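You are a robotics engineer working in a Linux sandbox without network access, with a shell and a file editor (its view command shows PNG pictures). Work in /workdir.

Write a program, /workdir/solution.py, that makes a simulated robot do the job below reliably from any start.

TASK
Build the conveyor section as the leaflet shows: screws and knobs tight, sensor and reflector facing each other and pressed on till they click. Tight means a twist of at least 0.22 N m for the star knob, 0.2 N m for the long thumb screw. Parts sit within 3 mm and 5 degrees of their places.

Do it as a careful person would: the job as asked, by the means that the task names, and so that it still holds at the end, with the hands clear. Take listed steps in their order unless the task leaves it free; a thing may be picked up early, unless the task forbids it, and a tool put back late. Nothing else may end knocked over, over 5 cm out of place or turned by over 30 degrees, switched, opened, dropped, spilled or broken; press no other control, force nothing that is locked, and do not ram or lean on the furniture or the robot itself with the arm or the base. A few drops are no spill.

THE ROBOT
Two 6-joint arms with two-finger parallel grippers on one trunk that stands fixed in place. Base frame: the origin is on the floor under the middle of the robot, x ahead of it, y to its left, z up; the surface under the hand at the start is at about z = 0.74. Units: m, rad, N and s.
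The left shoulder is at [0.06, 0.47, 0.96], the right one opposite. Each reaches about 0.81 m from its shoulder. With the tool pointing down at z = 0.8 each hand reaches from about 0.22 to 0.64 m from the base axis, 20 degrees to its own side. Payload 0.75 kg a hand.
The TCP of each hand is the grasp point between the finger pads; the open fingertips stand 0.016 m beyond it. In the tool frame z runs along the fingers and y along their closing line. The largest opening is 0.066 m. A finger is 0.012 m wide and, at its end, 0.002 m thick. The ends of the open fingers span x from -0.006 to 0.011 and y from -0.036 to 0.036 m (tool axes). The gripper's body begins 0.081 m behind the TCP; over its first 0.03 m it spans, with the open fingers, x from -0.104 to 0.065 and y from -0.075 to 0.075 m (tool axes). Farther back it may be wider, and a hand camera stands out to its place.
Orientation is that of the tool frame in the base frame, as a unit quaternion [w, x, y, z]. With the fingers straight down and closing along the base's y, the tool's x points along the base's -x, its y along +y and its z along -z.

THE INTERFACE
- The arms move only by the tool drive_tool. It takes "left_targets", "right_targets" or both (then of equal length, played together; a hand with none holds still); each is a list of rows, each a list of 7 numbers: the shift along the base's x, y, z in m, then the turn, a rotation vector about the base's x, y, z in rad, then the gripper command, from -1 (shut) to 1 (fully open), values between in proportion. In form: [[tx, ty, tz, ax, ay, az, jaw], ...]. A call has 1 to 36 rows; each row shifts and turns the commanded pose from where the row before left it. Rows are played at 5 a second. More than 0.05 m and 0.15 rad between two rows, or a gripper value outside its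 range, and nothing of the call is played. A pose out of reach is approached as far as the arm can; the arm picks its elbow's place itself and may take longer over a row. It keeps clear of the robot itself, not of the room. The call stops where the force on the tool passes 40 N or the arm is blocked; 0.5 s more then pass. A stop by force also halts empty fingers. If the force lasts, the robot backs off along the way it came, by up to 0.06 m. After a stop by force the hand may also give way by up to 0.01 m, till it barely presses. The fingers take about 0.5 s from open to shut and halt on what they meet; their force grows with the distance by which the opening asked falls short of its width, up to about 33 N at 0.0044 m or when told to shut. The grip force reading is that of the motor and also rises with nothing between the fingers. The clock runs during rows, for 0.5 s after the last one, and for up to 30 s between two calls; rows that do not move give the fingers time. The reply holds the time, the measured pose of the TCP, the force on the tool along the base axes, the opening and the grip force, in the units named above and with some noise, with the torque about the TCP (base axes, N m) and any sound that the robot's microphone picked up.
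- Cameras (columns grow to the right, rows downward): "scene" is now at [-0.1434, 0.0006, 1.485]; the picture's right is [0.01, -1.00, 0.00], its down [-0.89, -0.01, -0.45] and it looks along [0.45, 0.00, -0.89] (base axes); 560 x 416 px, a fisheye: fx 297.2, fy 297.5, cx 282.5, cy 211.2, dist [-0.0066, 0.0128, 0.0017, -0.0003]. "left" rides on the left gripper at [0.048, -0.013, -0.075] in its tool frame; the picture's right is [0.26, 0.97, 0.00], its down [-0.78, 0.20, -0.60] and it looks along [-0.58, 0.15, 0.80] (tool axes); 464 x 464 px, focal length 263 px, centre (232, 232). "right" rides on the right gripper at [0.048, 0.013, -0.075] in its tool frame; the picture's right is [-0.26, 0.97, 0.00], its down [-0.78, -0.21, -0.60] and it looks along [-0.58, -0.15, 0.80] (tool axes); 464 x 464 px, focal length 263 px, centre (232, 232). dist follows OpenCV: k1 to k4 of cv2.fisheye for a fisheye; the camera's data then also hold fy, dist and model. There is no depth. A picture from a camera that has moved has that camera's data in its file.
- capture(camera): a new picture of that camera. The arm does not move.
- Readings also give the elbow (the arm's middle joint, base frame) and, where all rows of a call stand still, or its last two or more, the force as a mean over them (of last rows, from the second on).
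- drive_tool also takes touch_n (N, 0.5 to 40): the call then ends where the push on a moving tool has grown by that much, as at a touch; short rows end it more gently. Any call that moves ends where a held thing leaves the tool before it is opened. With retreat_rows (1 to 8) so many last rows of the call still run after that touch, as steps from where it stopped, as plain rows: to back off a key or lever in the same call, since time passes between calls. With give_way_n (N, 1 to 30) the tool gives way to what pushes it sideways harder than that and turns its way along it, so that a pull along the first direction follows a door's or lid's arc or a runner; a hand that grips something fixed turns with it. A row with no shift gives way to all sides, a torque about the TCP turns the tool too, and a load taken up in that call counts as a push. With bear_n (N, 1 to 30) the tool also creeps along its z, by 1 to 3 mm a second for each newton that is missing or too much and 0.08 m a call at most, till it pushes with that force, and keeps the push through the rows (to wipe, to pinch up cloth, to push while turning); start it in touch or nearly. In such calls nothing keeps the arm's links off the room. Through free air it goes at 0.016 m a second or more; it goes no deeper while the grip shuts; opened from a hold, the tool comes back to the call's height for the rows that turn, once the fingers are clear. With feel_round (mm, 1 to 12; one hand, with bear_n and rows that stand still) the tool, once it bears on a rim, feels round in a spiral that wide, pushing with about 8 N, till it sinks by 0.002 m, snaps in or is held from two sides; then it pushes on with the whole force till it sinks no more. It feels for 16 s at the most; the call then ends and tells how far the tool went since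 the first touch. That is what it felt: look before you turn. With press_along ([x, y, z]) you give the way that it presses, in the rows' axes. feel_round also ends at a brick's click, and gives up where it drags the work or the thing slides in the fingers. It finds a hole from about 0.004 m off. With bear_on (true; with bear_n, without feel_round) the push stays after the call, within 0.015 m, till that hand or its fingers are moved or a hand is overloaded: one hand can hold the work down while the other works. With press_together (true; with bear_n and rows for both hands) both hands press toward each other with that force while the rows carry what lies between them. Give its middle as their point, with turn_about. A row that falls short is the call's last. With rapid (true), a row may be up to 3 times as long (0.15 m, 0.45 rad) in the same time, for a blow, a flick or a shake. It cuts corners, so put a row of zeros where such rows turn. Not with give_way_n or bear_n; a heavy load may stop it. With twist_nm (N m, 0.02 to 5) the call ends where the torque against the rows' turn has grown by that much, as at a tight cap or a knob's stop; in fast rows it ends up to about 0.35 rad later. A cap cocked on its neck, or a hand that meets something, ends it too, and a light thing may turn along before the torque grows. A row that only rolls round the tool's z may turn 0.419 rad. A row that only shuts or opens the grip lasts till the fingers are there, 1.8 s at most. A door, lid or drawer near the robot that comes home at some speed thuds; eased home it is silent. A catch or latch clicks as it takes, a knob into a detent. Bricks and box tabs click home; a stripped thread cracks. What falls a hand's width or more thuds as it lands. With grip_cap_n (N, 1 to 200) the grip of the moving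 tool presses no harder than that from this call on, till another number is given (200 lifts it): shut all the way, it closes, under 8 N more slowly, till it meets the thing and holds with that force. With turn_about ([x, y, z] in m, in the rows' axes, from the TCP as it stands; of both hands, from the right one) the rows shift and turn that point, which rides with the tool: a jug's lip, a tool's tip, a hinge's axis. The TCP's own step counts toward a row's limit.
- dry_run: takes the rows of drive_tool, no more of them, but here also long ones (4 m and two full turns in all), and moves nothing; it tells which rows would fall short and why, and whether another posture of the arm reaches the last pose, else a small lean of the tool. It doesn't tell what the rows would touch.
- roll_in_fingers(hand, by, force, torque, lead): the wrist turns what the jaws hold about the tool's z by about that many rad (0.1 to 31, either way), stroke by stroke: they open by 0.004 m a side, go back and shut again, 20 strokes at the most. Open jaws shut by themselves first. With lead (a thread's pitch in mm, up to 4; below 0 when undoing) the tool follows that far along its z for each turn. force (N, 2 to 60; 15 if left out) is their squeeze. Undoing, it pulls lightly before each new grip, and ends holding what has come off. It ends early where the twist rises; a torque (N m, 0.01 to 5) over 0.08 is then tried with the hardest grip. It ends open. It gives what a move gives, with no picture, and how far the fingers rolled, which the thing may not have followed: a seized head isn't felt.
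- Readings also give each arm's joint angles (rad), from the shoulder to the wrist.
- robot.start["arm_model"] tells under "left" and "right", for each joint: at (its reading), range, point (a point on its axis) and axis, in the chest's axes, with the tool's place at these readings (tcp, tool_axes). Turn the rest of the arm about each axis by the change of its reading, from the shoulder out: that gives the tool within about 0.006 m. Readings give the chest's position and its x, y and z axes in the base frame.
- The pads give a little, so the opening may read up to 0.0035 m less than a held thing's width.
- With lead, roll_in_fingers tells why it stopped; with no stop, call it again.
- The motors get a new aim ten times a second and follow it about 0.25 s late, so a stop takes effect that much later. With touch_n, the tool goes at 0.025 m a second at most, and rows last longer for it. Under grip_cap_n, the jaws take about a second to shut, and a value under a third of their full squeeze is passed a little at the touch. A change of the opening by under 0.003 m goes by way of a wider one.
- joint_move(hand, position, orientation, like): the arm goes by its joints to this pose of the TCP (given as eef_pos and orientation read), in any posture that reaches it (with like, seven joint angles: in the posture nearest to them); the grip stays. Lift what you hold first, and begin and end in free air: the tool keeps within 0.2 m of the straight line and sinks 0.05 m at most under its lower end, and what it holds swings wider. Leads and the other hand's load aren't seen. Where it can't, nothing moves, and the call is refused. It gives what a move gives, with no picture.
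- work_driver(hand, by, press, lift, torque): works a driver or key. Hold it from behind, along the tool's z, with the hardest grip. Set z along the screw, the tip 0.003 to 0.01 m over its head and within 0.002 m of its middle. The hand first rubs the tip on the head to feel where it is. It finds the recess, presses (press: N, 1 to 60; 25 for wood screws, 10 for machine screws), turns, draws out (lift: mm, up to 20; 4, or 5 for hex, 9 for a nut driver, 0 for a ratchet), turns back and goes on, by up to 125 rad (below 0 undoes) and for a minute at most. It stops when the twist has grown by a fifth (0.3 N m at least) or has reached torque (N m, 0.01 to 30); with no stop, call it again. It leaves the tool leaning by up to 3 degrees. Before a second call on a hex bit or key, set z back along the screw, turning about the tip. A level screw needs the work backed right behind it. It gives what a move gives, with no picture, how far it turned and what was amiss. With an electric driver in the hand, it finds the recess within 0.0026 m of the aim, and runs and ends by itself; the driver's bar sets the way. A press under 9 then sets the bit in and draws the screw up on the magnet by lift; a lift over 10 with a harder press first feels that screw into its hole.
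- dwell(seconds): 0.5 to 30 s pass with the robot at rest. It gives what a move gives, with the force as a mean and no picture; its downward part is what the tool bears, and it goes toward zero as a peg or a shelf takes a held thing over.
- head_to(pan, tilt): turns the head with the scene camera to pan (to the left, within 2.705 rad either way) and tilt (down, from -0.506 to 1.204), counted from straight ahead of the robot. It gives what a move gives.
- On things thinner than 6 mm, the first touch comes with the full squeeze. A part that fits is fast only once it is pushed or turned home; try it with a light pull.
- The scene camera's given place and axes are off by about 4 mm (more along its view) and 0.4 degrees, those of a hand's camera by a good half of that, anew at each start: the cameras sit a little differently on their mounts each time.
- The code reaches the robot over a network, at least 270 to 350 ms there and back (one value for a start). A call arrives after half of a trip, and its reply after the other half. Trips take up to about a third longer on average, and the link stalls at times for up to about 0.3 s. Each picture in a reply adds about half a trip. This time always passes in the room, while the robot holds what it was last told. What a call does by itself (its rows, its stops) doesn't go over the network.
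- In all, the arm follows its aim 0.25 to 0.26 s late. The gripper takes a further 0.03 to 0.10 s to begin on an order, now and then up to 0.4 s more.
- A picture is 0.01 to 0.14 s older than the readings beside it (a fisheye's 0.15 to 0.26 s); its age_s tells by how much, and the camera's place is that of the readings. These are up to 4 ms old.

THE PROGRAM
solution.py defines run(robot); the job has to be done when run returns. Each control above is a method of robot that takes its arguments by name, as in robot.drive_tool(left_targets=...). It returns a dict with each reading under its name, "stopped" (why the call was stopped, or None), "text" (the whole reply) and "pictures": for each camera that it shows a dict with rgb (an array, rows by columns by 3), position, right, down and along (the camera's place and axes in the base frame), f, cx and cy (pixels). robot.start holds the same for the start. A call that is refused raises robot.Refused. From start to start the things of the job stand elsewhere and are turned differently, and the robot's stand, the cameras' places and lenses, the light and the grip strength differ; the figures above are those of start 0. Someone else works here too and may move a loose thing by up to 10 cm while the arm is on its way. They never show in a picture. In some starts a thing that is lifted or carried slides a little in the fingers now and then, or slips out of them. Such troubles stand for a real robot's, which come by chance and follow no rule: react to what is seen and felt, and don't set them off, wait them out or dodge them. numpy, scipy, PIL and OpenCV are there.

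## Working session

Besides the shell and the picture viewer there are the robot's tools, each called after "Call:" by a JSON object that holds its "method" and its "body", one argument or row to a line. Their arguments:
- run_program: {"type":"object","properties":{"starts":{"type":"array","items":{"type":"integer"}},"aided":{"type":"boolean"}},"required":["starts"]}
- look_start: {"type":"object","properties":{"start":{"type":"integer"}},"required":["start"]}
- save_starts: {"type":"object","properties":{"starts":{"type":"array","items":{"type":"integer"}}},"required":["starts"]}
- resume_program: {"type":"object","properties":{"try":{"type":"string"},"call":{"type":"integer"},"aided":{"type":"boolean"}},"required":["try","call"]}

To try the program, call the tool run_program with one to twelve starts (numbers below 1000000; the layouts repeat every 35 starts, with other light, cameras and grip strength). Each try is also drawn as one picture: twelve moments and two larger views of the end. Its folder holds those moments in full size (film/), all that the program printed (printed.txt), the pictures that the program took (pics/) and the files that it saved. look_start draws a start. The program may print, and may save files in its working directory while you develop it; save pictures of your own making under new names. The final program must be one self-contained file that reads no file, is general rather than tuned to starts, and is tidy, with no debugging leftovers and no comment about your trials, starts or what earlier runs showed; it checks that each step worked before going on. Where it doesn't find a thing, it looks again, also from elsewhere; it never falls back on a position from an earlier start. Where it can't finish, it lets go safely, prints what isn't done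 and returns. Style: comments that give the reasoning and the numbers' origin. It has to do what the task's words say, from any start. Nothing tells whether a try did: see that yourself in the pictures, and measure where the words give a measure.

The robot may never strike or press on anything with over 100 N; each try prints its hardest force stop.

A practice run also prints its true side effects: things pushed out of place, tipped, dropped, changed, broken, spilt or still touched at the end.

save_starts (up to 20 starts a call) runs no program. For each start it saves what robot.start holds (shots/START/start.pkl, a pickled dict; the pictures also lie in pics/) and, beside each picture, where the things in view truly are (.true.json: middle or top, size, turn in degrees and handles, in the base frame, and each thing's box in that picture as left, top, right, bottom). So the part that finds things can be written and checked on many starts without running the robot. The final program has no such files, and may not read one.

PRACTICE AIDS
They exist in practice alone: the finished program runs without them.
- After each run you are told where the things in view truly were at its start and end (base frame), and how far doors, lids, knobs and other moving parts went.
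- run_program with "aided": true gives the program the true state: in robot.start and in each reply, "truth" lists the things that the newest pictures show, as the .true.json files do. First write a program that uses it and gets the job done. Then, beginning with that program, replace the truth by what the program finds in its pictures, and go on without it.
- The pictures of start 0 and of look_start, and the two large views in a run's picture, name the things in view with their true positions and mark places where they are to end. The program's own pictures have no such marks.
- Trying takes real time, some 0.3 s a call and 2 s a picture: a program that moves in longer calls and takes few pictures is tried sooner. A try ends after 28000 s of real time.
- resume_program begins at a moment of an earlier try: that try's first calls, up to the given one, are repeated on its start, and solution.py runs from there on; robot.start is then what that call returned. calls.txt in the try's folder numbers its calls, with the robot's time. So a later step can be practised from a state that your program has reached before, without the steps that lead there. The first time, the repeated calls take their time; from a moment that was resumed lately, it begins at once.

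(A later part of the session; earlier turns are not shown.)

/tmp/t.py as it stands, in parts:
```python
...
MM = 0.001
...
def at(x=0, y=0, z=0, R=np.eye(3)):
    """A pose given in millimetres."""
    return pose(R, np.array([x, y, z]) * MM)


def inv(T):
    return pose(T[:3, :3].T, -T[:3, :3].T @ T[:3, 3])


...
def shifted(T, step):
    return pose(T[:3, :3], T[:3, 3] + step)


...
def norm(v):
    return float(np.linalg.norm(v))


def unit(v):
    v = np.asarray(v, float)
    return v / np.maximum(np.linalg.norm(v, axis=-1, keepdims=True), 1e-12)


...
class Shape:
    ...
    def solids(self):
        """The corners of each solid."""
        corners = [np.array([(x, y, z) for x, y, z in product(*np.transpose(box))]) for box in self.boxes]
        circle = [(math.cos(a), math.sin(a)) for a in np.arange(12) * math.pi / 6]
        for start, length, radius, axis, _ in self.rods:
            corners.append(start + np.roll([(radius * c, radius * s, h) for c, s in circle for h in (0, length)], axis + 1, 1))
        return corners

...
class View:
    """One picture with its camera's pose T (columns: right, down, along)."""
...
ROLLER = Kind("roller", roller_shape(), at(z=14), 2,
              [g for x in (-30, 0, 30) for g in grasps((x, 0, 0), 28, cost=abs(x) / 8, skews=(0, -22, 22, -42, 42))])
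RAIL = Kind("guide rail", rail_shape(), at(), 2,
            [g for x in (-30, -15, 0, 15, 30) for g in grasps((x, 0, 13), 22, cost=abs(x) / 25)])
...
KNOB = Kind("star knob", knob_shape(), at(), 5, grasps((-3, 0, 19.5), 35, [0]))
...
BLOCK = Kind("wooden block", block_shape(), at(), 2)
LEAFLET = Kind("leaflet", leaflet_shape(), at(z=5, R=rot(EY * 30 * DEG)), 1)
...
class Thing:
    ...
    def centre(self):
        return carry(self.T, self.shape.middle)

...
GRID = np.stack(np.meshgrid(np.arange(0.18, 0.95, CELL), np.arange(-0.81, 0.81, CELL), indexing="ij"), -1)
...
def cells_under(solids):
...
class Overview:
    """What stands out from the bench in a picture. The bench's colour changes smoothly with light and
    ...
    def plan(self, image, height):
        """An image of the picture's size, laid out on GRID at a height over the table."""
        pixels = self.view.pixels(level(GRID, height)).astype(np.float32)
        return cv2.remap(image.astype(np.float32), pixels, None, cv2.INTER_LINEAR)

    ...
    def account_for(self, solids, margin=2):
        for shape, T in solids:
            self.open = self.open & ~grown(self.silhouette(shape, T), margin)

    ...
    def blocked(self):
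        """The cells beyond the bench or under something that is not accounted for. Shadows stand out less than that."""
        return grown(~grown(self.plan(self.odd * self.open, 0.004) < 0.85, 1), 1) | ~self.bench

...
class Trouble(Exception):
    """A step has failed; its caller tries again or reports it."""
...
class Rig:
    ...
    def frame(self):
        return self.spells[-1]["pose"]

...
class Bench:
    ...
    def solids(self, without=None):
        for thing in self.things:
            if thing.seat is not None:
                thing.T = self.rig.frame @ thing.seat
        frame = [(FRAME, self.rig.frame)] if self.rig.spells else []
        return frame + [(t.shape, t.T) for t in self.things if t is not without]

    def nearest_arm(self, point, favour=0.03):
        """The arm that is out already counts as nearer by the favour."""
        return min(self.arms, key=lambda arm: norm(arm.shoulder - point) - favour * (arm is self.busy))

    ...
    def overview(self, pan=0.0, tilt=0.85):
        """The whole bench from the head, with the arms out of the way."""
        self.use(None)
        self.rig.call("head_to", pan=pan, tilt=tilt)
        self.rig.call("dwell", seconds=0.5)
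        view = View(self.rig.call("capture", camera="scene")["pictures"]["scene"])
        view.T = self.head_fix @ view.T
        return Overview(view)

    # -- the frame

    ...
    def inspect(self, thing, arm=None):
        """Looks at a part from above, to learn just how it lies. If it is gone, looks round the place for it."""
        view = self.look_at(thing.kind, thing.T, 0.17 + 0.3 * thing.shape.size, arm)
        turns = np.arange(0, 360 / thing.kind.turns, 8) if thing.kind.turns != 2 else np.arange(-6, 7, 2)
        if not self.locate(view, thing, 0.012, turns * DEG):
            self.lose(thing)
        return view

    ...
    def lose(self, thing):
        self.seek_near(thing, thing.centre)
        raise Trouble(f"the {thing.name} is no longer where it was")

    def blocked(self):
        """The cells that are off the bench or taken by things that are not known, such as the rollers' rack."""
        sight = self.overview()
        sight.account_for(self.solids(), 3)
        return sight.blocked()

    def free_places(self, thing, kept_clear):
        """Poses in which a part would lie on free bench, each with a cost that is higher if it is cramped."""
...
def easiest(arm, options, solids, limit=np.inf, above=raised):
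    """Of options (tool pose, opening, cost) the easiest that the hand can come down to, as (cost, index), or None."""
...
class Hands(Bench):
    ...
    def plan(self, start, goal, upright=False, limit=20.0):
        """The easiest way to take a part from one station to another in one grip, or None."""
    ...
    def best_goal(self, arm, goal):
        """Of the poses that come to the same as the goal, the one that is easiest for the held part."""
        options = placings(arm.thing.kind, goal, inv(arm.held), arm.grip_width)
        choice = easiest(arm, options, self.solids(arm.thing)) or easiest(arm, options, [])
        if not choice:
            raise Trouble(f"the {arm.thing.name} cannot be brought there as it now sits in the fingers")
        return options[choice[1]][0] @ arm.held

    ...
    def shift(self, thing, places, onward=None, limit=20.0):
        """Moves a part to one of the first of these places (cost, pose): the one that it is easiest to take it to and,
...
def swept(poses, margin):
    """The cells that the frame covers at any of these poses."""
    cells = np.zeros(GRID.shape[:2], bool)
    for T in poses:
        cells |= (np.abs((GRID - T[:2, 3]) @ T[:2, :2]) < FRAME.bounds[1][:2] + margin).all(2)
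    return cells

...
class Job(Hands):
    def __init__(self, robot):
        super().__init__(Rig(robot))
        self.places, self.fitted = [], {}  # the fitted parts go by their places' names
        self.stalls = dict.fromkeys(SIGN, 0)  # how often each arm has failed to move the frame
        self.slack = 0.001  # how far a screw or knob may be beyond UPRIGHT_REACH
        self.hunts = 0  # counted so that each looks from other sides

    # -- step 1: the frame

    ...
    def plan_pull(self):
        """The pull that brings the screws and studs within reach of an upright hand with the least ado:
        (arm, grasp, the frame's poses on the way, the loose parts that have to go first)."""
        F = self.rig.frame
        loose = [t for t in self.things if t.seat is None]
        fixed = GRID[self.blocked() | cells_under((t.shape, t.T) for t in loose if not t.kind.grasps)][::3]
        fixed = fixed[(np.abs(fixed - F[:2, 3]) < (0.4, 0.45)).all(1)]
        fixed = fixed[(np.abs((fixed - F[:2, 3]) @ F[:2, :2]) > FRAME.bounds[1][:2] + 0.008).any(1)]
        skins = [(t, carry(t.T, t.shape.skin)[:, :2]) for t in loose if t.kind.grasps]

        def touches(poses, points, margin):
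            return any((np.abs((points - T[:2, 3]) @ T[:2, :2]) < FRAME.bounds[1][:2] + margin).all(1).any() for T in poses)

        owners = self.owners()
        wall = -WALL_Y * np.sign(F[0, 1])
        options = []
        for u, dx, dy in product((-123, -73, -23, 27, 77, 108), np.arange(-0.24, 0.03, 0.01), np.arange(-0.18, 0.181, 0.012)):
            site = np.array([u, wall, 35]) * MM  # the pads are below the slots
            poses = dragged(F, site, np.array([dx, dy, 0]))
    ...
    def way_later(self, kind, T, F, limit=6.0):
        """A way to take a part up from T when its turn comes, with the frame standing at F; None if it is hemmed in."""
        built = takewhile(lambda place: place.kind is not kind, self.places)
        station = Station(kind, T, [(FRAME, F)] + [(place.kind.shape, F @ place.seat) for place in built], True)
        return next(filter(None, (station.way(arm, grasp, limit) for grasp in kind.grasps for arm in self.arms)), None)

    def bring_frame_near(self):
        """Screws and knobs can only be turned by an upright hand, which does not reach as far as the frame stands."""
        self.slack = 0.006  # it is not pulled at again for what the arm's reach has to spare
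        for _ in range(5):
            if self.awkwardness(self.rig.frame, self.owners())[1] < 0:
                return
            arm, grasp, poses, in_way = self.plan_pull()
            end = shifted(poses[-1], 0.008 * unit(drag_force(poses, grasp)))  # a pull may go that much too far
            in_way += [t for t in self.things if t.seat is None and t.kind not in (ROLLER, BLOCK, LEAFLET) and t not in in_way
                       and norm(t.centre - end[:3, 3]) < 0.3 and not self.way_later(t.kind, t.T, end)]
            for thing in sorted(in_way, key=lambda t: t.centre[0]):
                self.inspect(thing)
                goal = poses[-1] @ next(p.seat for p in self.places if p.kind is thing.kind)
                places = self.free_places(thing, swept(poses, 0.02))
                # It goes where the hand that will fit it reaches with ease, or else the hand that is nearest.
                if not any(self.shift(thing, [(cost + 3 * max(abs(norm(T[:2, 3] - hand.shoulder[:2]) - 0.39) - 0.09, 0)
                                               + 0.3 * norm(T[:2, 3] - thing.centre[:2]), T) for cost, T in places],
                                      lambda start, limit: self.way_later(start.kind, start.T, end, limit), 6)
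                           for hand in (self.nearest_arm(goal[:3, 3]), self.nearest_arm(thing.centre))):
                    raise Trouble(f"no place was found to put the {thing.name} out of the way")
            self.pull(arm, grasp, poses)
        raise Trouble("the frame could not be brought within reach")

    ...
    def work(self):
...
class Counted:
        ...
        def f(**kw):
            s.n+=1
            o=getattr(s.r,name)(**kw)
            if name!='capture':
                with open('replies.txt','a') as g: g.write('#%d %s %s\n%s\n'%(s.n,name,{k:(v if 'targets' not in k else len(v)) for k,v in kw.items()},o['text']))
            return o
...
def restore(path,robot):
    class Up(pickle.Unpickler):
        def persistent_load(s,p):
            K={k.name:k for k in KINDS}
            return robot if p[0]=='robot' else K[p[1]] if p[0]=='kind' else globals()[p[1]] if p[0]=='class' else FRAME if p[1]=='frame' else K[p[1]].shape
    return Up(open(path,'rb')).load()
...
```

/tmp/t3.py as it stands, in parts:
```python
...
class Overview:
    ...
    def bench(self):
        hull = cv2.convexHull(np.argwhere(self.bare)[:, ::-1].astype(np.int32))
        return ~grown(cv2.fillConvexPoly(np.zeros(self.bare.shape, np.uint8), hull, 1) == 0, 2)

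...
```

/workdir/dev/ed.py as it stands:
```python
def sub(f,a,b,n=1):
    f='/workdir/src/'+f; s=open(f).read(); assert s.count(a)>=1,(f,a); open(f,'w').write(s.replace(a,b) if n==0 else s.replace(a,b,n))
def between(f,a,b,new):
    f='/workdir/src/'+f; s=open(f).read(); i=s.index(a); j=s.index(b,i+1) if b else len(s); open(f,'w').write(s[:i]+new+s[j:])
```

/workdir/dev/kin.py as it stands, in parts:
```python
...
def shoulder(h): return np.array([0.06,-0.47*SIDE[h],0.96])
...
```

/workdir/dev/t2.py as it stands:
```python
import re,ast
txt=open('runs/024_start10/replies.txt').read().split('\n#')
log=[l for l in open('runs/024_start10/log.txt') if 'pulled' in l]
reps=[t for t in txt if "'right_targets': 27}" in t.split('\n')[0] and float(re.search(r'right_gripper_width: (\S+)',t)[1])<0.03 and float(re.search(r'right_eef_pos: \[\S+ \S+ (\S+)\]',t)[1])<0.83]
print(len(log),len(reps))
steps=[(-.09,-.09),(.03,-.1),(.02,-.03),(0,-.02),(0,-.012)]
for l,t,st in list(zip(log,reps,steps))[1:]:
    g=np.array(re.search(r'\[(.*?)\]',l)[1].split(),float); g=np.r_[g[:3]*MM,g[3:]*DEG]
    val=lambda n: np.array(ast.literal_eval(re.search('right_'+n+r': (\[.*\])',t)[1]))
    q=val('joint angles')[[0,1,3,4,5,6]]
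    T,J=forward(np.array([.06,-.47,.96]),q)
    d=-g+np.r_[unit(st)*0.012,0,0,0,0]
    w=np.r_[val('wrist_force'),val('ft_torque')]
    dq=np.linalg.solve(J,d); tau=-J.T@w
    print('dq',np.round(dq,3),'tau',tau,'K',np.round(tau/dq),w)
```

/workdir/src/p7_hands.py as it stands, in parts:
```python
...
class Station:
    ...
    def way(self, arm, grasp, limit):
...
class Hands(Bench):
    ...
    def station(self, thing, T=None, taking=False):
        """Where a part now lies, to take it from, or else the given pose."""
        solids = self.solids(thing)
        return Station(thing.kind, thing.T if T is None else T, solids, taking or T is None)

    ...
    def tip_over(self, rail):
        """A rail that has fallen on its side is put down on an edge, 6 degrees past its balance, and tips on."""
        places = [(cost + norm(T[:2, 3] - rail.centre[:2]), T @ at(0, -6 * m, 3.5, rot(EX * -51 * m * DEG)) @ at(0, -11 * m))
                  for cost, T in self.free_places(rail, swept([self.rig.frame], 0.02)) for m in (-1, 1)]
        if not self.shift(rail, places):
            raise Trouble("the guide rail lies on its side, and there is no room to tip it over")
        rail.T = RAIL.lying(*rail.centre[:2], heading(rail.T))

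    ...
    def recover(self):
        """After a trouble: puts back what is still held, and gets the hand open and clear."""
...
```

```bash
cd /workdir; cat > /tmp/e.py <<'E'
exec(open('dev/ed.py').read())
sub('src/p6_bench.py','''        return Overview(view)

    # -- the frame''','''        sight = Overview(view)
        if self.top is not None and sight.bench.sum() < 0.97 * self.top.sum():  # a row of parts can cut a corner off
            sight = Overview(view, self.top)
        return sight

    # -- the frame''')
sub('src/p7_hands.py','''        choice = easiest(arm, options, self.solids(arm.thing)) or easiest(arm, options, [])
''','''        # A plan leaves 8 mm of the arm's reach unused, and half of that may go to how the part came to be gripped.
        nearer = [(shifted(T, 0.004 * unit(arm.shoulder - T[:3, 3])), opening, cost) for T, opening, cost in options]
        choice = easiest(arm, options, self.solids(arm.thing)) or easiest(arm, options, []) or easiest(arm, nearer, [])
''')
sub('src/p8_job.py','''        self.hunts = 0  # counted so that each looks from other sides
''','''        self.hunts = 0  # counted so that each looks from other sides
        self.staying = []  # parts for which no other place was found; the frame has to keep clear of them
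''')
sub('src/p8_job.py','''        fixed = GRID[self.blocked() | cells_under((t.shape, t.T) for t in loose if not t.kind.grasps)][::3]
''','''        movable = [t for t in loose if t.kind.grasps and t not in self.staying]
        fixed = GRID[self.blocked() | cells_under((t.shape, t.T) for t in loose if t not in movable)][::3]
''')
sub('src/p8_job.py','''for t in loose if t.kind.grasps]

        def touches''','''for t in movable]

        def touches''')
sub('src/p8_job.py','''            in_way += [t for t in self.things if t.seat is None and t.kind not in (ROLLER, BLOCK, LEAFLET) and t not in in_way
                       and norm(t.centre - end[:3, 3]) < 0.3 and not self.way_later(t.kind, t.T, end)]''','''            in_way += [t for t in self.things if t.seat is None and t.kind not in (ROLLER, BLOCK, LEAFLET)
                       and t not in in_way + self.staying and norm(t.centre - end[:3, 3]) < 0.3
                       and not self.way_later(t.kind, t.T, end)]''')
sub('src/p8_job.py','''                    raise Trouble(f"no place was found to put the {thing.name} out of the way")''','''                    self.staying.append(thing)
                    raise Trouble(f"no place was found to put the {thing.name} out of the way")''')
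E
cat dev/ed.py; python3 /tmp/e.py; cat > dev/z3.py <<'E'
import json,sys,glob,io,contextlib,time
from PIL import Image
class R:
    n=0
def offline_job(run_,ck,pic):
    job=restore(run_+ck,R()); job.staying=[]
    def ov(*a):
        d=json.load(open(run_+pic+'.json')); d['rgb']=np.array(Image.open(run_+pic+'.png').convert('RGB'))
        view=View(d); view.T=job.head_fix@view.T; sight=Overview(view)
        if USE_TOP and sight.bench.sum()<0.97*job.top.sum(): sight=Overview(view,job.top)
        return sight
    s=ov(); s.account_for(job.solids(),3); blk=s.blocked(); job.blocked=lambda: blk
    def pick(thing,plan):
        plan.arm.thing=thing; plan.arm.held=inv(plan.grasp.tool); plan.arm.grip_width=plan.grasp.width; thing.seat=None; job.busy=plan.arm
    def set_down(arm,tool,goal,on_frame): arm.thing.T=goal; arm.thing.seat=inv(job.rig.frame)@goal if on_frame else None; arm.thing=None
    def pull(arm,grasp,poses): job.rig.spells[-1]['pose']=poses[-1]
    def put(arm,thing,seat,entry): thing.seat=seat.copy(); thing.T=job.rig.frame@seat; arm.thing=None
    job.pick=pick; job.set_down=set_down; job.pull=pull; job.inspect=job.check_stop=lambda *a:None; job.drop_in=job.lay_stop=job.stand_screw=job.start_knob=job.press_on=put
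    job.tighten=lambda p: setattr(job.fitted[p.name],'tight',True); job.catch_thread=lambda p: setattr(job.fitted[p.name],'caught',True); job.use=lambda a:None
    job.recover=job.check_frame=lambda: None
    return job
def on_its_side(*a): return False
def checkpoint(*a): pass
def say(*a):
    if a[0] in('shift','plan','pull','TROUBLE'): print(*a,flush=True)
USE_TOP=True
E
cat > dev/z4.py <<'E'
USE_TOP=sys.argv[1]=='1'
job=offline_job('/workdir/runs/041_start1081/','ck174.pkl','pics/212_scene')
im=np.zeros(GRID.shape[:2]+(3,),np.uint8); im[job.blocked()]=(0,0,160); im[cells_under(job.solids())]=(255,255,255)
if USE_TOP: cv2.imwrite('/workdir/dev/m.png',cv2.resize(im[::-1,::-1],None,fx=2,fy=2,interpolation=0))
job.work()
E
cat src/p*.py dev/dbg.py dev/z3.py dev/z4.py > /tmp/t.py; export OMP_NUM_THREADS=1; (timeout 200 python3 /tmp/t.py 1 > /tmp/a.log 2>&1 & timeout 200 python3 /tmp/t.py 0 > /tmp/b.log 2>&1; wait); cut -c1-200 /tmp/a.log; echo; cut -c1-200 /tmp/b.log
```

```text
def sub(f,a,b,n=1):
    f='/workdir/src/'+f; s=open(f).read(); assert s.count(a)>=1,(f,a); open(f,'w').write(s.replace(a,b) if n==0 else s.replace(a,b,n))
def between(f,a,b,new):
    f='/workdir/src/'+f; s=open(f).read(); i=s.index(a); j=s.index(b,i+1) if b else len(s); open(f,'w').write(s[:i]+new+s[j:])
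pull 7.5 left [-0.02 -0.08  0.05] [0.51 0.14] to [0.39 0.21] -89 (np.float64(3.0394076995114094), np.float64(-0.01479140616511454)) ['guide rail']
shift guide rail [0.46 0.65 0.74] 0 left 0.25 1
plan roller left 0.15 0 40
plan roller left 0.15 0 40
plan roller left 0.17 0 40
plan roller left 0.16 0 40
plan roller left 0.18 0 40
plan roller left 0.52 0 40
plan end stop right 4.85 24 24
plan thumb screw right 3.03 -46 37
shift thumb screw [ 0.39 -0.02  0.74] -45 right 0.79 19
plan thumb screw right 3.41 -52 37
plan guide rail left 0.07 0 34
plan guide rail left 0.05 0 34
plan star knob left 0.04 0 47
shift star knob [0.31 0.1  0.82] 91 right 0.68 1
plan star knob left 0.00 0 47
plan reflector left 1.22 -6 36
shift light sensor [ 0.31 -0.02  0.74] 90 right 2.37 15
plan light sensor left 0.48 0 33
The conveyor section is built.

pull 9.9 left [ 0.08 -0.08  0.04] [0.51 0.14] to [0.41 0.15] -104 (np.float64(2.309540629572072), np.float64(-0.01222381047698895)) ['guide rail']
While bringing the frame near: no place was found to put the guide rail out of the way.
TROUBLE bringing the frame near no place was found to put the guide rail out of the way 
pull 9.9 left [ 0.08 -0.08  0.04] [0.51 0.14] to [0.41 0.15] -104 (np.float64(2.309540629572072), np.float64(-0.01222381047698895)) ['guide rail']
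While bringing the frame near: no place was found to put the guide rail out of the way.
TROUBLE bringing the frame near no place was found to put the guide rail out of the way 
pull 9.9 left [ 0.08 -0.08  0.04] [0.51 0.14] to [0.41 0.15] -104 (np.float64(2.309540629572072), np.float64(-0.01222381047698895)) ['guide rail']
While bringing the frame near: no place was found to put the guide rail out of the way.
TROUBLE bringing the frame near no place was found to put the guide rail out of the way 
pull 9.9 left [ 0.08 -0.08  0.04] [0.51 0.14] to [0.41 0.15] -104 (np.float64(2.309540629572072), np.float64(-0.01222381047698895)) ['guide rail']
While bringing the frame near: no place was found to put the guide rail out of the way.
TROUBLE bringing the frame near no place was found to put the guide rail out of the way 
pull 9.9 left [ 0.08 -0.08  0.04] [0.51 0.14] to [0.41 0.15] -104 (np.float64(2.309540629572072), np.float64(-0.01222381047698895)) ['guide rail']
While bringing the frame near: no place was found to put the guide rail out of the way.
TROUBLE bringing the frame near no place was found to put the guide rail out of the way 
pull 9.9 left [ 0.08 -0.08  0.04] [0.51 0.14] to [0.41 0.15] -104 (np.float64(2.309540629572072), np.float64(-0.01222381047698895)) ['guide rail']
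While bringing the frame near: no place was found to put the guide rail out of the way.
TROUBLE bringing the frame near no place was found to put the guide rail out of the way 
pull 9.9 left [ 0.08 -0.08  0.04] [0.51 0.14] to [0.41 0.15] -104 (np.float64(2.309540629572072), np.float64(-0.01222381047698895)) ['guide rail']
While bringing the frame near: no place was found to put the guide rail out of the way.
TROUBLE bringing the frame near no place was found to put the guide rail out of the way 
Not done: roller 1, roller 2, roller 3, roller 4, roller 5, roller 6, end stop, far thumb screw, near thumb screw, far rail, near rail, far star knob, near star knob, reflector, light sensor.
Traceback (most recent call last):
  File "/tmp/e.py", line 2, in <module>
    sub('src/p6_bench.py','''        return Overview(view)
    ~~~^^^^^^^^^^^^^^^^^^^^^^^^^^^^^^^^^^^^^^^^^^^^^^^^^^^
    
    
    ...<4 lines>...
    
    
        # -- the frame''')
        ^^^^^^^^^^^^^^^^^^
  File "<string>", line 2, in sub
FileNotFoundError: [Errno 2] No such file or directory: '/workdir/src/src/p6_bench.py'
```

View /workdir/dev/m.png

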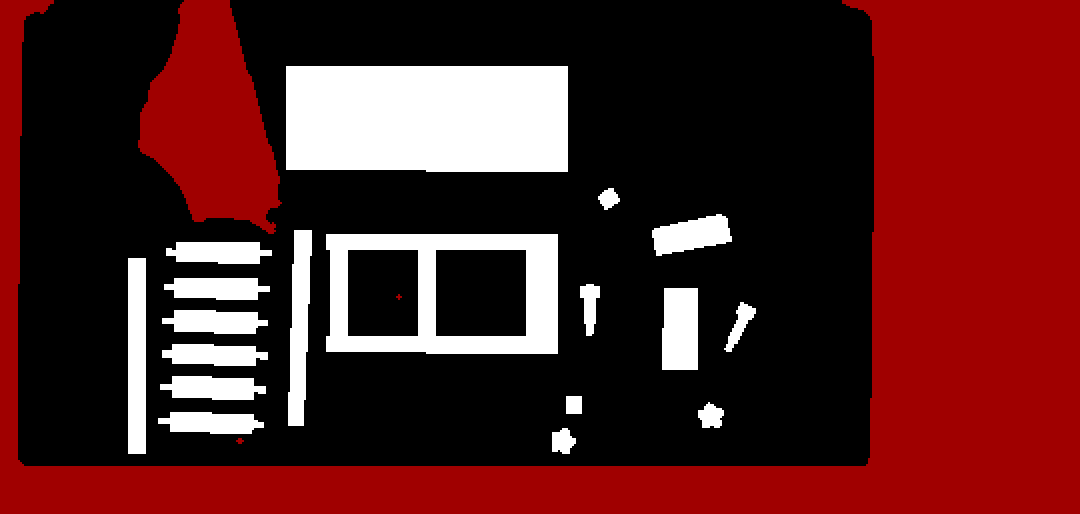

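```bash
cd /workdir; sed -i "s#'src/#'#" /tmp/e.py; python3 /tmp/e.py; cat > /tmp/e2.py <<'E'
exec(open('dev/ed.py').read())
between('p7_hands.py','''            if plan and (plan.cost < 6 or hop):''','''        if plan is None and thing.doubtful:''','''            if plan and (plan.cost < 6 + 2 * hop or hop == 2):
                break
            places = [(0, self.rig.frame @ rail.seat @ at(x, 0, 22)) for rail in self.things for x in (-128, -55, 55, 128)
                      if thing.kind is KNOB and rail.kind is RAIL and rail.seat is not None]
            places += self.free_places(thing, swept([self.rig.frame], 0.02))
            nearest, taker = (self.nearest_arm(point) for point in (thing.centre, goal.T[:3, 3]))

            def shared(giver):
                reaches = ([norm(T[:2, 3] - hand.shoulder[:2]) for hand in (giver, taker)] for _, T in places)
                return [(cost + max(given, taken + 0.08 * upright, 0.42) + 0.1 * norm(T[:2, 3] - goal.T[:2, 3])
                         + 9 * (upright and taken > 0.59), T) for (cost, T), (given, taken) in zip(places, reaches)]

            # A hand that can only just take the part may do better by first laying it down nearer to itself.
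            givers = [nearest] + [taker] * bool(plan and plan.cost > 8 and taker is not nearest)
            if any(self.shift(thing, shared(giver), lambda start, limit: self.plan(start, goal, upright, limit),
                              plan.cost - 1.5 if plan else 12) for giver in givers):
                arm = taker
            elif plan or not self.shift(thing, [(cost + abs(norm(T[:2, 3] - nearest.shoulder[:2]) - 0.42), T) for cost, T in places]):
                break
''')
E
python3 /tmp/e2.py; cat > dev/z5.py <<'E'
job=offline_job('/workdir/runs/041_start1092/',sys.argv[1],'pics/'+sorted(glob.glob('/workdir/runs/041_start1092/pics/*_scene.png'),key=lambda f:int(f.split('/')[-1].split('_')[0]))[-1].split('/')[-1][:-4])
job.blocked=lambda: ~job.top
job.work()
E
export OMP_NUM_THREADS=1; cat src/p*.py dev/dbg.py dev/z3.py dev/z4.py > /tmp/t.py; cat src/p*.py dev/dbg.py dev/z3.py dev/z5.py > /tmp/t2.py;  (timeout 200 python3 /tmp/t.py 0 > /tmp/a.log 2>&1 & (timeout 200 python3 /tmp/t2.py ck393.pkl; timeout 200 python3 /tmp/t2.py ck574.pkl) > /tmp/b.log 2>&1; wait); cut -c1-200 /tmp/a.log; echo; cut -c1-200 /tmp/b.log
```

```text
pull 9.9 left [ 0.08 -0.08  0.04] [0.51 0.14] to [0.41 0.15] -104 (np.float64(2.309540629572072), np.float64(-0.01222381047698895)) ['guide rail']
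While bringing the frame near: no place was found to put the guide rail out of the way.
TROUBLE bringing the frame near no place was found to put the guide rail out of the way 
pull 8.5 left [ 0.03 -0.08  0.04] [0.51 0.14] to [0.37 0.15] -93 (np.float64(2.3958302942571814), np.float64(-0.00979640019349548)) ['star knob']
shift star knob [ 0.3  -0.11  0.74] 0 right 0.01 2
plan roller left 0.15 0 40
plan roller left 0.16 0 40
plan roller left 0.16 0 40
plan roller left 0.18 0 40
plan roller left 0.19 0 40
plan roller left 0.52 0 40
plan end stop right 1.83 -6 24
plan thumb screw right 3.13 -46 37
shift thumb screw [ 0.32 -0.14  0.74] 0 right 0.37 14
plan thumb screw right 3.18 -46 37
plan guide rail left 0.17 0 34
plan guide rail left 0.04 0 34
shift star knob [0.29 0.05 0.82] 87 right 0.18 1
plan star knob left 0.00 0 47
shift star knob [0.29 0.05 0.82] 87 right 0.06 1
plan star knob left 0.00 0 47
plan reflector left 2.93 12 33
shift light sensor [ 0.29 -0.07  0.74] 135 right 2.47 30
plan light sensor left 3.06 0 36
The conveyor section is built.

shift thumb screw [ 0.34 -0.07  0.74] -90 right 0.44 83
shift thumb screw [0.47 0.35 0.74] 90 left 2.10 24
plan thumb screw left 3.48 -52 37
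shift thumb screw [ 0.34 -0.07  0.74] -90 right 0.44 81
shift thumb screw [0.41 0.35 0.74] 90 left 2.13 27
plan thumb screw left 3.95 -52 37
plan guide rail left 0.20 0 34
plan guide rail left 0.04 0 34
shift star knob [0.34 0.06 0.82] 85 right 0.25 1
plan star knob left 0.22 0 47
shift star knob [0.34 0.06 0.82] 85 right 0.25 1
plan star knob left 0.00 0 47
shift light sensor [ 0.34 -0.09  0.74] 0 right 0.23 9
plan light sensor left 2.30 12 33
shift reflector [ 0.34 -0.09  0.74] 0 right 0.39 9
plan reflector left 2.07 -12 33
The conveyor section is built.
shift thumb screw [0.47 0.34 0.74] 90 left 2.49 26
plan thumb screw left 3.48 -52 37
shift thumb screw [ 0.34 -0.07  0.74] -90 right 0.44 81
shift thumb screw [0.41 0.35 0.74] 90 left 2.17 27
plan thumb screw left 3.95 -52 37
plan guide rail left 0.21 0 34
plan guide rail left 0.04 0 34
shift star knob [0.34 0.06 0.82] 85 right 0.25 1
plan star knob left 0.23 0 47
shift star knob [0.34 0.06 0.82] 85 right 0.25 1
plan star knob left 0.00 0 47
shift light sensor [ 0.34 -0.09  0.74] 0 right 0.23 9
plan light sensor left 2.32 12 33
shift reflector [ 0.34 -0.09  0.74] 0 right 0.39 9
plan reflector left 2.09 -12 33
The conveyor section is built.
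```

```bash
cd /workdir; cat > /tmp/e2.py <<'E'
exec(open('dev/ed.py').read())
between('p7_hands.py','''    def fetch(self''','''    def recover(self)''','''    def pass_on(self, thing, goal, upright, plan):
        """Lays a part somewhere from where it is easier to bring to its goal than by the plan, if there is one.
        Tells whether it did."""
        nearest, taker = (self.nearest_arm(point) for point in (thing.centre, goal.T[:3, 3]))
        places = [(0, self.rig.frame @ rail.seat @ at(x, 0, 22)) for rail in self.things for x in (-128, -55, 55, 128)
                  if thing.kind is KNOB and rail.kind is RAIL and rail.seat is not None]
        places += self.free_places(thing, swept([self.rig.frame], 0.02))

        def shared(giver):
            """The places, ranked by how well both this arm and the taker reach them. At 0.42 m that is easiest."""
            reaches = ([norm(T[:2, 3] - arm.shoulder[:2]) for arm in (giver, taker)] for _, T in places)
            return [(cost + max(given, taken + 0.08 * upright, 0.42) + 0.1 * norm(T[:2, 3] - goal.T[:2, 3])
                     + 9 * (upright and taken > 0.59), T) for (cost, T), (given, taken) in zip(places, reaches)]

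        def to_goal(start, limit):
            return self.plan(start, goal, upright, limit)

        def to_taker(start, limit):
            return next(filter(None, (start.way(taker, grasp, limit) for grasp in thing.kind.grasps)), None)

        # A hand that can only just take the part may do better by first laying it down nearer to itself.
        givers = [nearest] + [taker] * (taker is not nearest and (plan is None or plan.cost > 8))
        if any(self.shift(thing, shared(giver), to_goal, plan.cost - 1.5 if plan else 12) for giver in givers):
            return True
        if plan:
            return False
        if taker is not nearest and not to_taker(self.station(thing), 6) and self.shift(thing, shared(nearest), to_taker, 6):
            return True
        return self.shift(thing, [(cost + abs(norm(T[:2, 3] - nearest.shoulder[:2]) - 0.42), T) for cost, T in places])

    def fetch(self, thing, seat, upright=False):
        """Gets a part into a hand that can bring it to its seat, if need be by way of places in between."""
        arm = None
        for good_enough in (6, 8, 20, 20):
            view, plan = self.inspect(thing, arm), None
            if thing.kind is RAIL and on_its_side(view, thing):
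                self.tip_over(thing)
                continue
            goal = self.station(thing, self.rig.frame @ seat)
            plan = self.plan(self.station(thing), goal, upright)
            if (plan and plan.cost < good_enough) or not self.pass_on(thing, goal, upright, plan):
                break
            arm = self.nearest_arm(goal.T[:3, 3], 0)
            if norm(thing.centre[:2] - arm.shoulder[:2]) > 0.75:
                arm = None
        if plan is None and thing.doubtful:
            self.lose(thing)
        if plan is None:
            raise Trouble(f"neither hand can bring the {thing.name} to its place")
        say("plan", thing.name, plan.arm.side, "%.2f" % plan.cost, plan.grasp.lean, "%.0f" % (plan.opening / MM))
        self.pick(thing, plan)
        return plan.arm

''')
E
cp src/p7_hands.py /tmp/p7_before.py; cat src/p2_vision.py
```

```text
# ---------------------------------------------------------------- pictures and outlines

class Shape:
    """A thing's outline for edge matching, and the solids that can hide it. Sizes go in as mm."""

    def __init__(self, spacing):
        self.spacing = spacing
        self.points, self.tangents = np.zeros((0, 3)), np.zeros((0, 3))
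        self.boxes, self.rods = [], []

    def path(self, *corners):
        for a, b in zip(np.array(corners[:-1], float), np.array(corners[1:], float)):
            count = max(1, round(norm(b - a) / self.spacing))
            along = (np.arange(count)[:, None] + 0.5) / count
            self.points = np.vstack([self.points, (a + (b - a) * along) * MM])
            self.tangents = np.vstack([self.tangents, np.tile(unit(b - a), (count, 1))])

    def ring(self, centre, radius, axis=2):
        count = max(10, round(2 * math.pi * radius / self.spacing))
        turn = np.arange(count + 1) * 2 * math.pi / count
        circle = np.c_[np.cos(turn), np.sin(turn), 0 * turn] * radius / math.cos(math.pi / count)
        for a, b in zip(np.roll(circle, axis + 1, 1)[:-1] + centre, np.roll(circle, axis + 1, 1)[1:] + centre):
            self.points = np.vstack([self.points, (a + b) / 2 * MM])
            self.tangents = np.vstack([self.tangents, unit(b - a)])

    def box(self, a, b, edges=False):
        low, high = np.minimum(a, b), np.maximum(a, b)
        self.boxes.append((low * MM, high * MM))
        if edges:
            around = [(low[0], low[1]), (high[0], low[1]), (high[0], high[1]), (low[0], high[1])]
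            for z in (low[2], high[2]):
                self.path(*[(*c, z) for c in around + around[:1]])
            for c in around:
                self.path((*c, low[2]), (*c, high[2]))

    def rod(self, start, length, radius, axis=2, rims=(), outline=True):
        """A cylinder along one of the thing's axes; rims names the ends (0, 1) that show as edges."""
        count = max(2, round(length / self.spacing)) if outline else 0
        self.rods.append((np.array(start) * MM, length * MM, radius * MM, axis, count))
        for end in rims:
            self.ring(np.array(start) + np.eye(3)[axis] * length * end, radius, axis)

    def outline(self, eye):
        """Edge points with their tangents; a cylinder's two side lines depend on the eye's place."""
        points, tangents = [self.points], [self.tangents]
        for start, length, radius, axis, count in self.rods:
            along = np.eye(3)[axis]
            out = eye - start - along * (eye - start)[axis]
            cos = min(radius / max(norm(out), 1e-9), 1.0)
            line = start + np.outer((np.arange(count) + 0.5) / max(count, 1) * length, along)
            for side in (-1, 1):
                sideways = side * math.sqrt(1 - cos ** 2) * np.cross(along, unit(out))
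                points.append(line + radius * (cos * unit(out) + sideways))
                tangents.append(np.tile(along, (count, 1)))
        return np.vstack(points), np.vstack(tangents)

    def hides(self, points, eye, grow=-0.4 * MM):
        """Which points have one of the solids between them and the eye."""
        ray = eye - points
        ray = np.where(np.abs(ray) < 1e-9, 1e-9, ray)
        hidden = np.zeros(len(points), bool)
        if self.boxes:
            low, high = np.array(self.boxes).transpose(1, 0, 2)
            t0 = (low - grow - points[:, None]) / ray[:, None]
            t1 = (high + grow - points[:, None]) / ray[:, None]
            hidden |= (np.minimum(t0, t1).max(2).clip(0) < np.maximum(t0, t1).min(2).clip(None, 1)).any(1)
        for start, length, radius, axis, _ in self.rods:
            o, d = np.roll(points - start, -axis - 1, 1), np.roll(ray, -axis - 1, 1)
            a, b = (d[:, :2] ** 2).sum(1), (o[:, :2] * d[:, :2]).sum(1)
            root = np.sqrt((b ** 2 - a * ((o[:, :2] ** 2).sum(1) - (radius + grow) ** 2)).clip(0))
            t0, t1 = (-grow - o[:, 2]) / d[:, 2], (length + grow - o[:, 2]) / d[:, 2]
            enter = np.maximum((-b - root) / a, np.minimum(t0, t1)).clip(0)
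            hidden |= enter < np.minimum((-b + root) / a, np.maximum(t0, t1)).clip(None, 1)
        return hidden

    def distance(self, points):
        """Each point's distance from the solids; 0 inside them."""
        nearest = np.full(len(points), np.inf)
        if self.boxes:
            low, high = np.array(self.boxes).transpose(1, 0, 2)
            outside = np.maximum(low - points[:, None], points[:, None] - high).clip(0)
            nearest = np.sqrt((outside ** 2).sum(2).min(1))
        for start, length, radius, axis, _ in self.rods:
            o = np.roll(points - start, -axis - 1, 1)
            nearest = np.minimum(nearest, np.hypot((np.hypot(o[:, 0], o[:, 1]) - radius).clip(0),
                                                   np.maximum(-o[:, 2], o[:, 2] - length).clip(0)))
        return nearest

    @cached_property
    def bounds(self):
        corners = np.vstack([self.points] + [np.array(box) for box in self.boxes])
        return corners.min(0), corners.max(0)

    @cached_property
    def middle(self):
        return sum(self.bounds) / 2

    @cached_property
    def solids(self):
        """The corners of each solid."""
        corners = [np.array([(x, y, z) for x, y, z in product(*np.transpose(box))]) for box in self.boxes]
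        circle = [(math.cos(a), math.sin(a)) for a in np.arange(12) * math.pi / 6]
        for start, length, radius, axis, _ in self.rods:
            corners.append(start + np.roll([(radius * c, radius * s, h) for c, s in circle for h in (0, length)], axis + 1, 1))
        return corners

    @cached_property
    def size(self):
        return norm(self.bounds[1] - self.bounds[0])

    @cached_property
    def lengthwise(self):
        return np.eye(3)[np.argmax(self.bounds[1] - self.bounds[0])]

    @cached_property
    def count(self):
        """How many outline points show from a slant above."""
        eye = np.array([0.1, 0.1, 0.3])
        return np.sum(~self.hides(self.outline(eye)[0], eye))

    @cached_property
    def skin(self):
        """A thinned set of surface points, for collision checks."""
        points = np.vstack([self.outline(self.middle + eye)[0] for eye in np.eye(3)])
        return points[np.unique(np.round(points / 0.008), axis=0, return_index=True)[1]]


class View:
    """One picture with its camera's pose T (columns: right, down, along)."""

    EDGE = 0.02  # the slope of sqrt(brightness) per pixel at which an edge counts half

    def __init__(self, picture):
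        self.rgb = np.asarray(picture["rgb"])
        self.focal = np.array([picture["f"], picture.get("fy", picture["f"])])
        self.centre = np.array([picture["cx"], picture["cy"]]) - 0.5
        self.fisheye = picture.get("dist")
        u, _, v = np.linalg.svd(np.c_[picture["right"], picture["down"], picture["along"]])
        self.T = pose(u @ v, picture["position"])
        self.blind = np.zeros(self.rgb.shape[:2], np.uint8)  # pixels that the fingers cover
        self.screens = []  # (shape, pose) of things known to stand in the view
        self.frame_score = 0.0
        # Scaled to a like brightness, and the root evens out the grain of dark and bright parts.
        level = np.percentile(self.rgb[::4, ::4].max(2), 75)
        smooth = cv2.GaussianBlur(np.sqrt(self.rgb.astype(np.float32) * (0.6 / max(level, 30)) + 0.01), (0, 0), 0.7)
        self.gx = cv2.Sobel(smooth, -1, 1, 0, scale=1 / 8)
        self.gy = cv2.Sobel(smooth, -1, 0, 1, scale=1 / 8)

    def pixels(self, points):
        P = carry(inv(self.T), points)
        if self.fisheye is None:
            return P[..., :2] / np.maximum(P[..., 2:], 1e-3) * self.focal + self.centre
        radius = np.maximum(np.linalg.norm(P[..., :2], axis=-1, keepdims=True), 1e-9)
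        angle = np.arctan2(radius, P[..., 2:])
        bent = angle * np.polyval([*self.fisheye[::-1], 1], angle ** 2)
        return P[..., :2] / radius * bent * self.focal + self.centre

    def sees(self, pixels):
        i = np.round(pixels).astype(int)
        ok = (i >= 2).all(-1) & (i < np.array(self.blind.shape[::-1]) - 2).all(-1)
        ok[ok] = self.blind[i[ok][:, 1], i[ok][:, 0]] == 0
        return ok

    def normals(self, points, tangents):
        along = unit(self.pixels(points + 1e-4 * tangents) - self.pixels(points))
        return np.stack([-along[..., 1], along[..., 0]], -1)

    def cone(self, shape, T):
        """The direction in which a shape is seen, and roughly its angular radius."""
        ray = carry(T, shape.middle) - self.T[:3, 3]
        distance = norm(ray)
        return ray / distance, 0.6 * shape.size / distance

    def edges(self, shape, T):
        """The visible edge points of a shape at pose T, and their tangents."""
        eye = carry(inv(T), self.T[:3, 3])
        local, tangents = shape.outline(eye)
        points = carry(T, local)
        keep = np.flatnonzero(self.sees(self.pixels(points)))
        keep = keep[~shape.hides(local[keep], eye)]
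        sight, size = self.cone(shape, T)
        for other, where in self.screens:
            other_sight, other_size = self.cone(other, where)
            if norm(sight - other_sight) < size + other_size and (other is not shape or norm(where[:3, 3] - T[:3, 3]) > 0.015):
                back = inv(where)
                keep = keep[~other.hides(carry(back, points[keep]), carry(back, self.T[:3, 3]), grow=0.5 * MM)]
        return points[keep], tangents[keep] @ T[:3, :3].T

    def match(self, pixels, normals, reach):
        """For each point the offset along its normal to the likeliest parallel edge, and that edge's weight."""
        steps = np.arange(-reach - 1, reach + 1.01, 0.5)
        along = np.c_[normals[:, 1], -normals[:, 0]]
        gx = gy = 0
        for k in (-1.2, 0, 1.2):
            where = ((pixels + k * along)[:, None] + normals[:, None] * steps[:, None]).astype(np.float32)
            gx = gx + cv2.remap(self.gx, where, None, cv2.INTER_LINEAR) / 3
            gy = gy + cv2.remap(self.gy, where, None, cv2.INTER_LINEAR) / 3
        across, beside = (np.linalg.norm(gx * d[:, 0, None, None] + gy * d[:, 1, None, None], axis=2)
                          for d in (normals, along))
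        g = (across - beside).clip(0)
        mid = g[:, 1:-1]
        weight = mid ** 2 / (mid ** 2 + self.EDGE ** 2) * (mid > g[:, :-2]) * (mid >= g[:, 2:])
        k = np.argmax(weight * np.exp(-0.5 * (steps[1:-1] / (0.6 * reach)) ** 2), 1)
        row = np.arange(len(pixels))
        a, b, c = g[row, k], g[row, k + 1], g[row, k + 2]
        peak = 0.25 * (a - c) / np.minimum(a - 2 * b + c, -1e-9)
        return steps[k + 1] + peak * (weight[row, k] > 0), weight[row, k]

    def pulls(self, shape, T, reach):
        """For each visible edge point of a shape: how a nudge moves it across its edge, and its match and normal."""
        points, tangents = self.edges(shape, T)
        if len(points) < 12:
            return None
        pixels, normals = self.pixels(points), self.normals(points, tangents)
        J = np.stack([((self.pixels(points + 1e-5 * e) - pixels) * normals).sum(1) / 1e-5 for e in np.eye(3)], 1)
        return (np.c_[J, np.cross(points - T[:3, 3], J)], *self.match(pixels, normals, reach), normals)

    @cached_property
    def maps(self):
        """Blurred edge strength, for each of eight directions."""
        maps = []
        for turn in np.arange(8) * math.pi / 8:
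            c, s = math.cos(turn), math.sin(turn)
            g = (np.linalg.norm(self.gx * c + self.gy * s, axis=2)
                 - 1.5 * np.linalg.norm(self.gy * c - self.gx * s, axis=2)).clip(0)
            maps.append(cv2.GaussianBlur(g * g / (g * g + self.EDGE ** 2), (0, 0), 1.6))
        return np.array(maps)

    def directions(self, points, tangents):
        normals = self.normals(points, tangents)
        return np.round(np.arctan2(normals[:, 1], normals[:, 0]) / (math.pi / 8)).astype(int) % 8

    def mute_known(self):
        """Takes the edges of the known things out of the maps, so that a search is not drawn to them."""
        points, tangents = (np.vstack(part) for part in zip(*(self.edges(shape, T) for shape, T in self.screens)))
        known = np.zeros(self.maps.shape, np.uint8)
        known[(self.directions(points, tangents), *np.round(self.pixels(points)).astype(int).T[::-1])] = 1
        for k in range(8):
            self.maps[k][cv2.dilate(known[k - 1] | known[k] | known[k - 7], np.ones((7, 7), np.uint8)) > 0] *= 0.25

    def agreement(self, points, tangents):
        """Mean edge strength under each of several outlines (first axis); quick and blurred, for searching."""
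        pixels = self.pixels(points)
        seen = self.sees(pixels)
        i = np.round(pixels).astype(int) * seen[..., None]
        return np.where(seen, self.maps[self.directions(points[len(points) // 2], tangents), i[..., 1], i[..., 0]], 0.08).mean(1)


class Fit:
    """A pose found by edge matching. score is the share of the outline that met an edge,
    count the number of visible outline points, and sureness the inverse covariance of a nudge."""

    def __init__(self, T, score=0.0, count=0, sureness=np.zeros((6, 6))):
        self.T, self.score, self.count, self.sureness = T, score, count, sureness


def spread(shift_mm, turn_deg, axes=np.eye(3)):
    """Inverse covariance of a nudge with these deviations along and about the given axes."""
    W = np.zeros((6, 6))
    W[:3, :3] = axes @ np.diag(1 / (np.ones(3) * shift_mm * MM) ** 2) @ axes.T
    W[3:, 3:] = axes @ np.diag(1 / (np.ones(3) * turn_deg * DEG) ** 2) @ axes.T
    return W


def robust_step(J, offsets, weights, reach, prior, pull):
    """Weighted least squares that discounts stray matches. Neighbouring points err alike,
    so each counts as if it were only good to the search reach."""
    step = np.zeros(J.shape[1])
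    for _ in range(4):
        w = weights / (1 + ((offsets - J @ step) / (0.4 * reach)) ** 2) / reach ** 2
        step = np.linalg.solve((J.T * w) @ J + prior, (J.T * w) @ offsets + prior @ pull)
    return step, weights * np.exp(-0.5 * ((offsets - J @ step) / 0.8) ** 2), (J.T * w) @ J


def fit(views, shape, T, prior, expected=None, reaches=(6, 4, 3, 2, 1.5, 1.5)):
    """Pulls a shape from pose T onto the edges of one picture or a list of them, held to the expected pose by the prior."""
    expected = T if expected is None else expected
    for reach in reaches:
        pulls = list(filter(None, (view.pulls(shape, T, reach) for view in (views if isinstance(views, list) else [views]))))
        if not pulls:
            return Fit(T)
        J, offsets, weights, _ = (np.concatenate(part) for part in zip(*pulls))
        step, met, sureness = robust_step(J, offsets, weights, reach, prior, gap(expected, T))
        T = nudged(T, step)
    # Many parallel edges count little more than a few, or the sides of a long thing would outvote its ends.
    crowding = np.concatenate([0.02 + ((n @ n[::1 + len(n) // 100].T) ** 8).mean(1) for *_, n in pulls])
    return Fit(T, float(np.average(met, weights=crowding ** -0.8)), len(met), sureness)


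def best_slides(views, shape, poses, slides, keep):
    """Each pose goes by whichever of the slides suits the pictures best; gives the few that then suit best."""
    found = []
    for T in poses:
        scores = np.zeros(len(slides))
        for view in views:
            points, tangents = view.edges(shape, T)
            if len(points) >= 12:
                some = slice(None, None, 1 + len(points) * len(views) // 150)
                scores += view.agreement(points[some] + slides[:, None], tangents[some])
        found.append((scores.max(), shifted(T, slides[np.argmax(scores)])))
    return [T for _, T in sorted(found, key=lambda f: -f[0])[:keep]]


def search(view, shape, T, span, turns, keep=4):
    """The likeliest poses among T slid up to span over the table and turned about the vertical."""
    step = 2.5 * norm(T[:3, 3] - view.T[:3, 3]) / view.focal[0]  # the edge maps are that many pixels wide
    grid = np.arange(-math.ceil(span / step), math.ceil(span / step) + 1) * step
    slides = np.array([(x, y, 0) for x in grid for y in grid])
    middle = carry(T, shape.middle)
    found = []
    for turn in turns:
        turned = swivelled(T, middle, EZ * turn)
        points, tangents = view.edges(shape, turned)
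        if len(points) >= 12:
            some = slice(None, None, 1 + len(points) // 160)
            scores = view.agreement(points[some] + slides[:, None], tangents[some])
            for _ in range(keep):
                k = np.argmax(scores)
                found.append((scores[k], turn, slides[k], shifted(turned, slides[k])))
                scores[np.linalg.norm(slides - slides[k], axis=1) < 2.5 * step] = -1
    size = np.ptp(shape.points, axis=0).max() / 2
    chosen = []
    for _, turn, slide, where in sorted(found, key=lambda f: -f[0]):
        if len(chosen) < keep and all(norm(slide - s) + abs(wrap(turn - t)) * size > 2.4 * step for t, s, _ in chosen):
            chosen.append((turn, slide, where))
    return [where for _, _, where in chosen]


def search_aim(view, shape, T, keep=6):
    """The likeliest poses if the camera is aimed up to 7 degrees otherwise than it reads."""
    points, tangents = view.edges(shape, T)
    if len(points) < 12:
        return []
    some, eye = slice(None, None, 1 + len(points) // 250), view.T[:3, 3]
    grid = np.arange(-32, 33, 2.5) / view.focal[0]
    turns = np.array([(a, b, c * DEG) for a in grid for b in grid for c in (-6, -4, -2, 0, 2, 4, 6)])
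    Rs = rot(turns @ view.T[:3, :3].T)
    scores = view.agreement(np.einsum("kij,nj->kni", Rs, points[some] - eye) + eye, tangents[some])
    found = []
    for _ in range(keep):
        k = np.argmax(scores)
        found.append(pose(Rs[k], eye - Rs[k] @ eye) @ T)
        scores[np.linalg.norm((turns - turns[k])[:, :2], axis=1) < 7 / view.focal[0]] = -1
    return found
```

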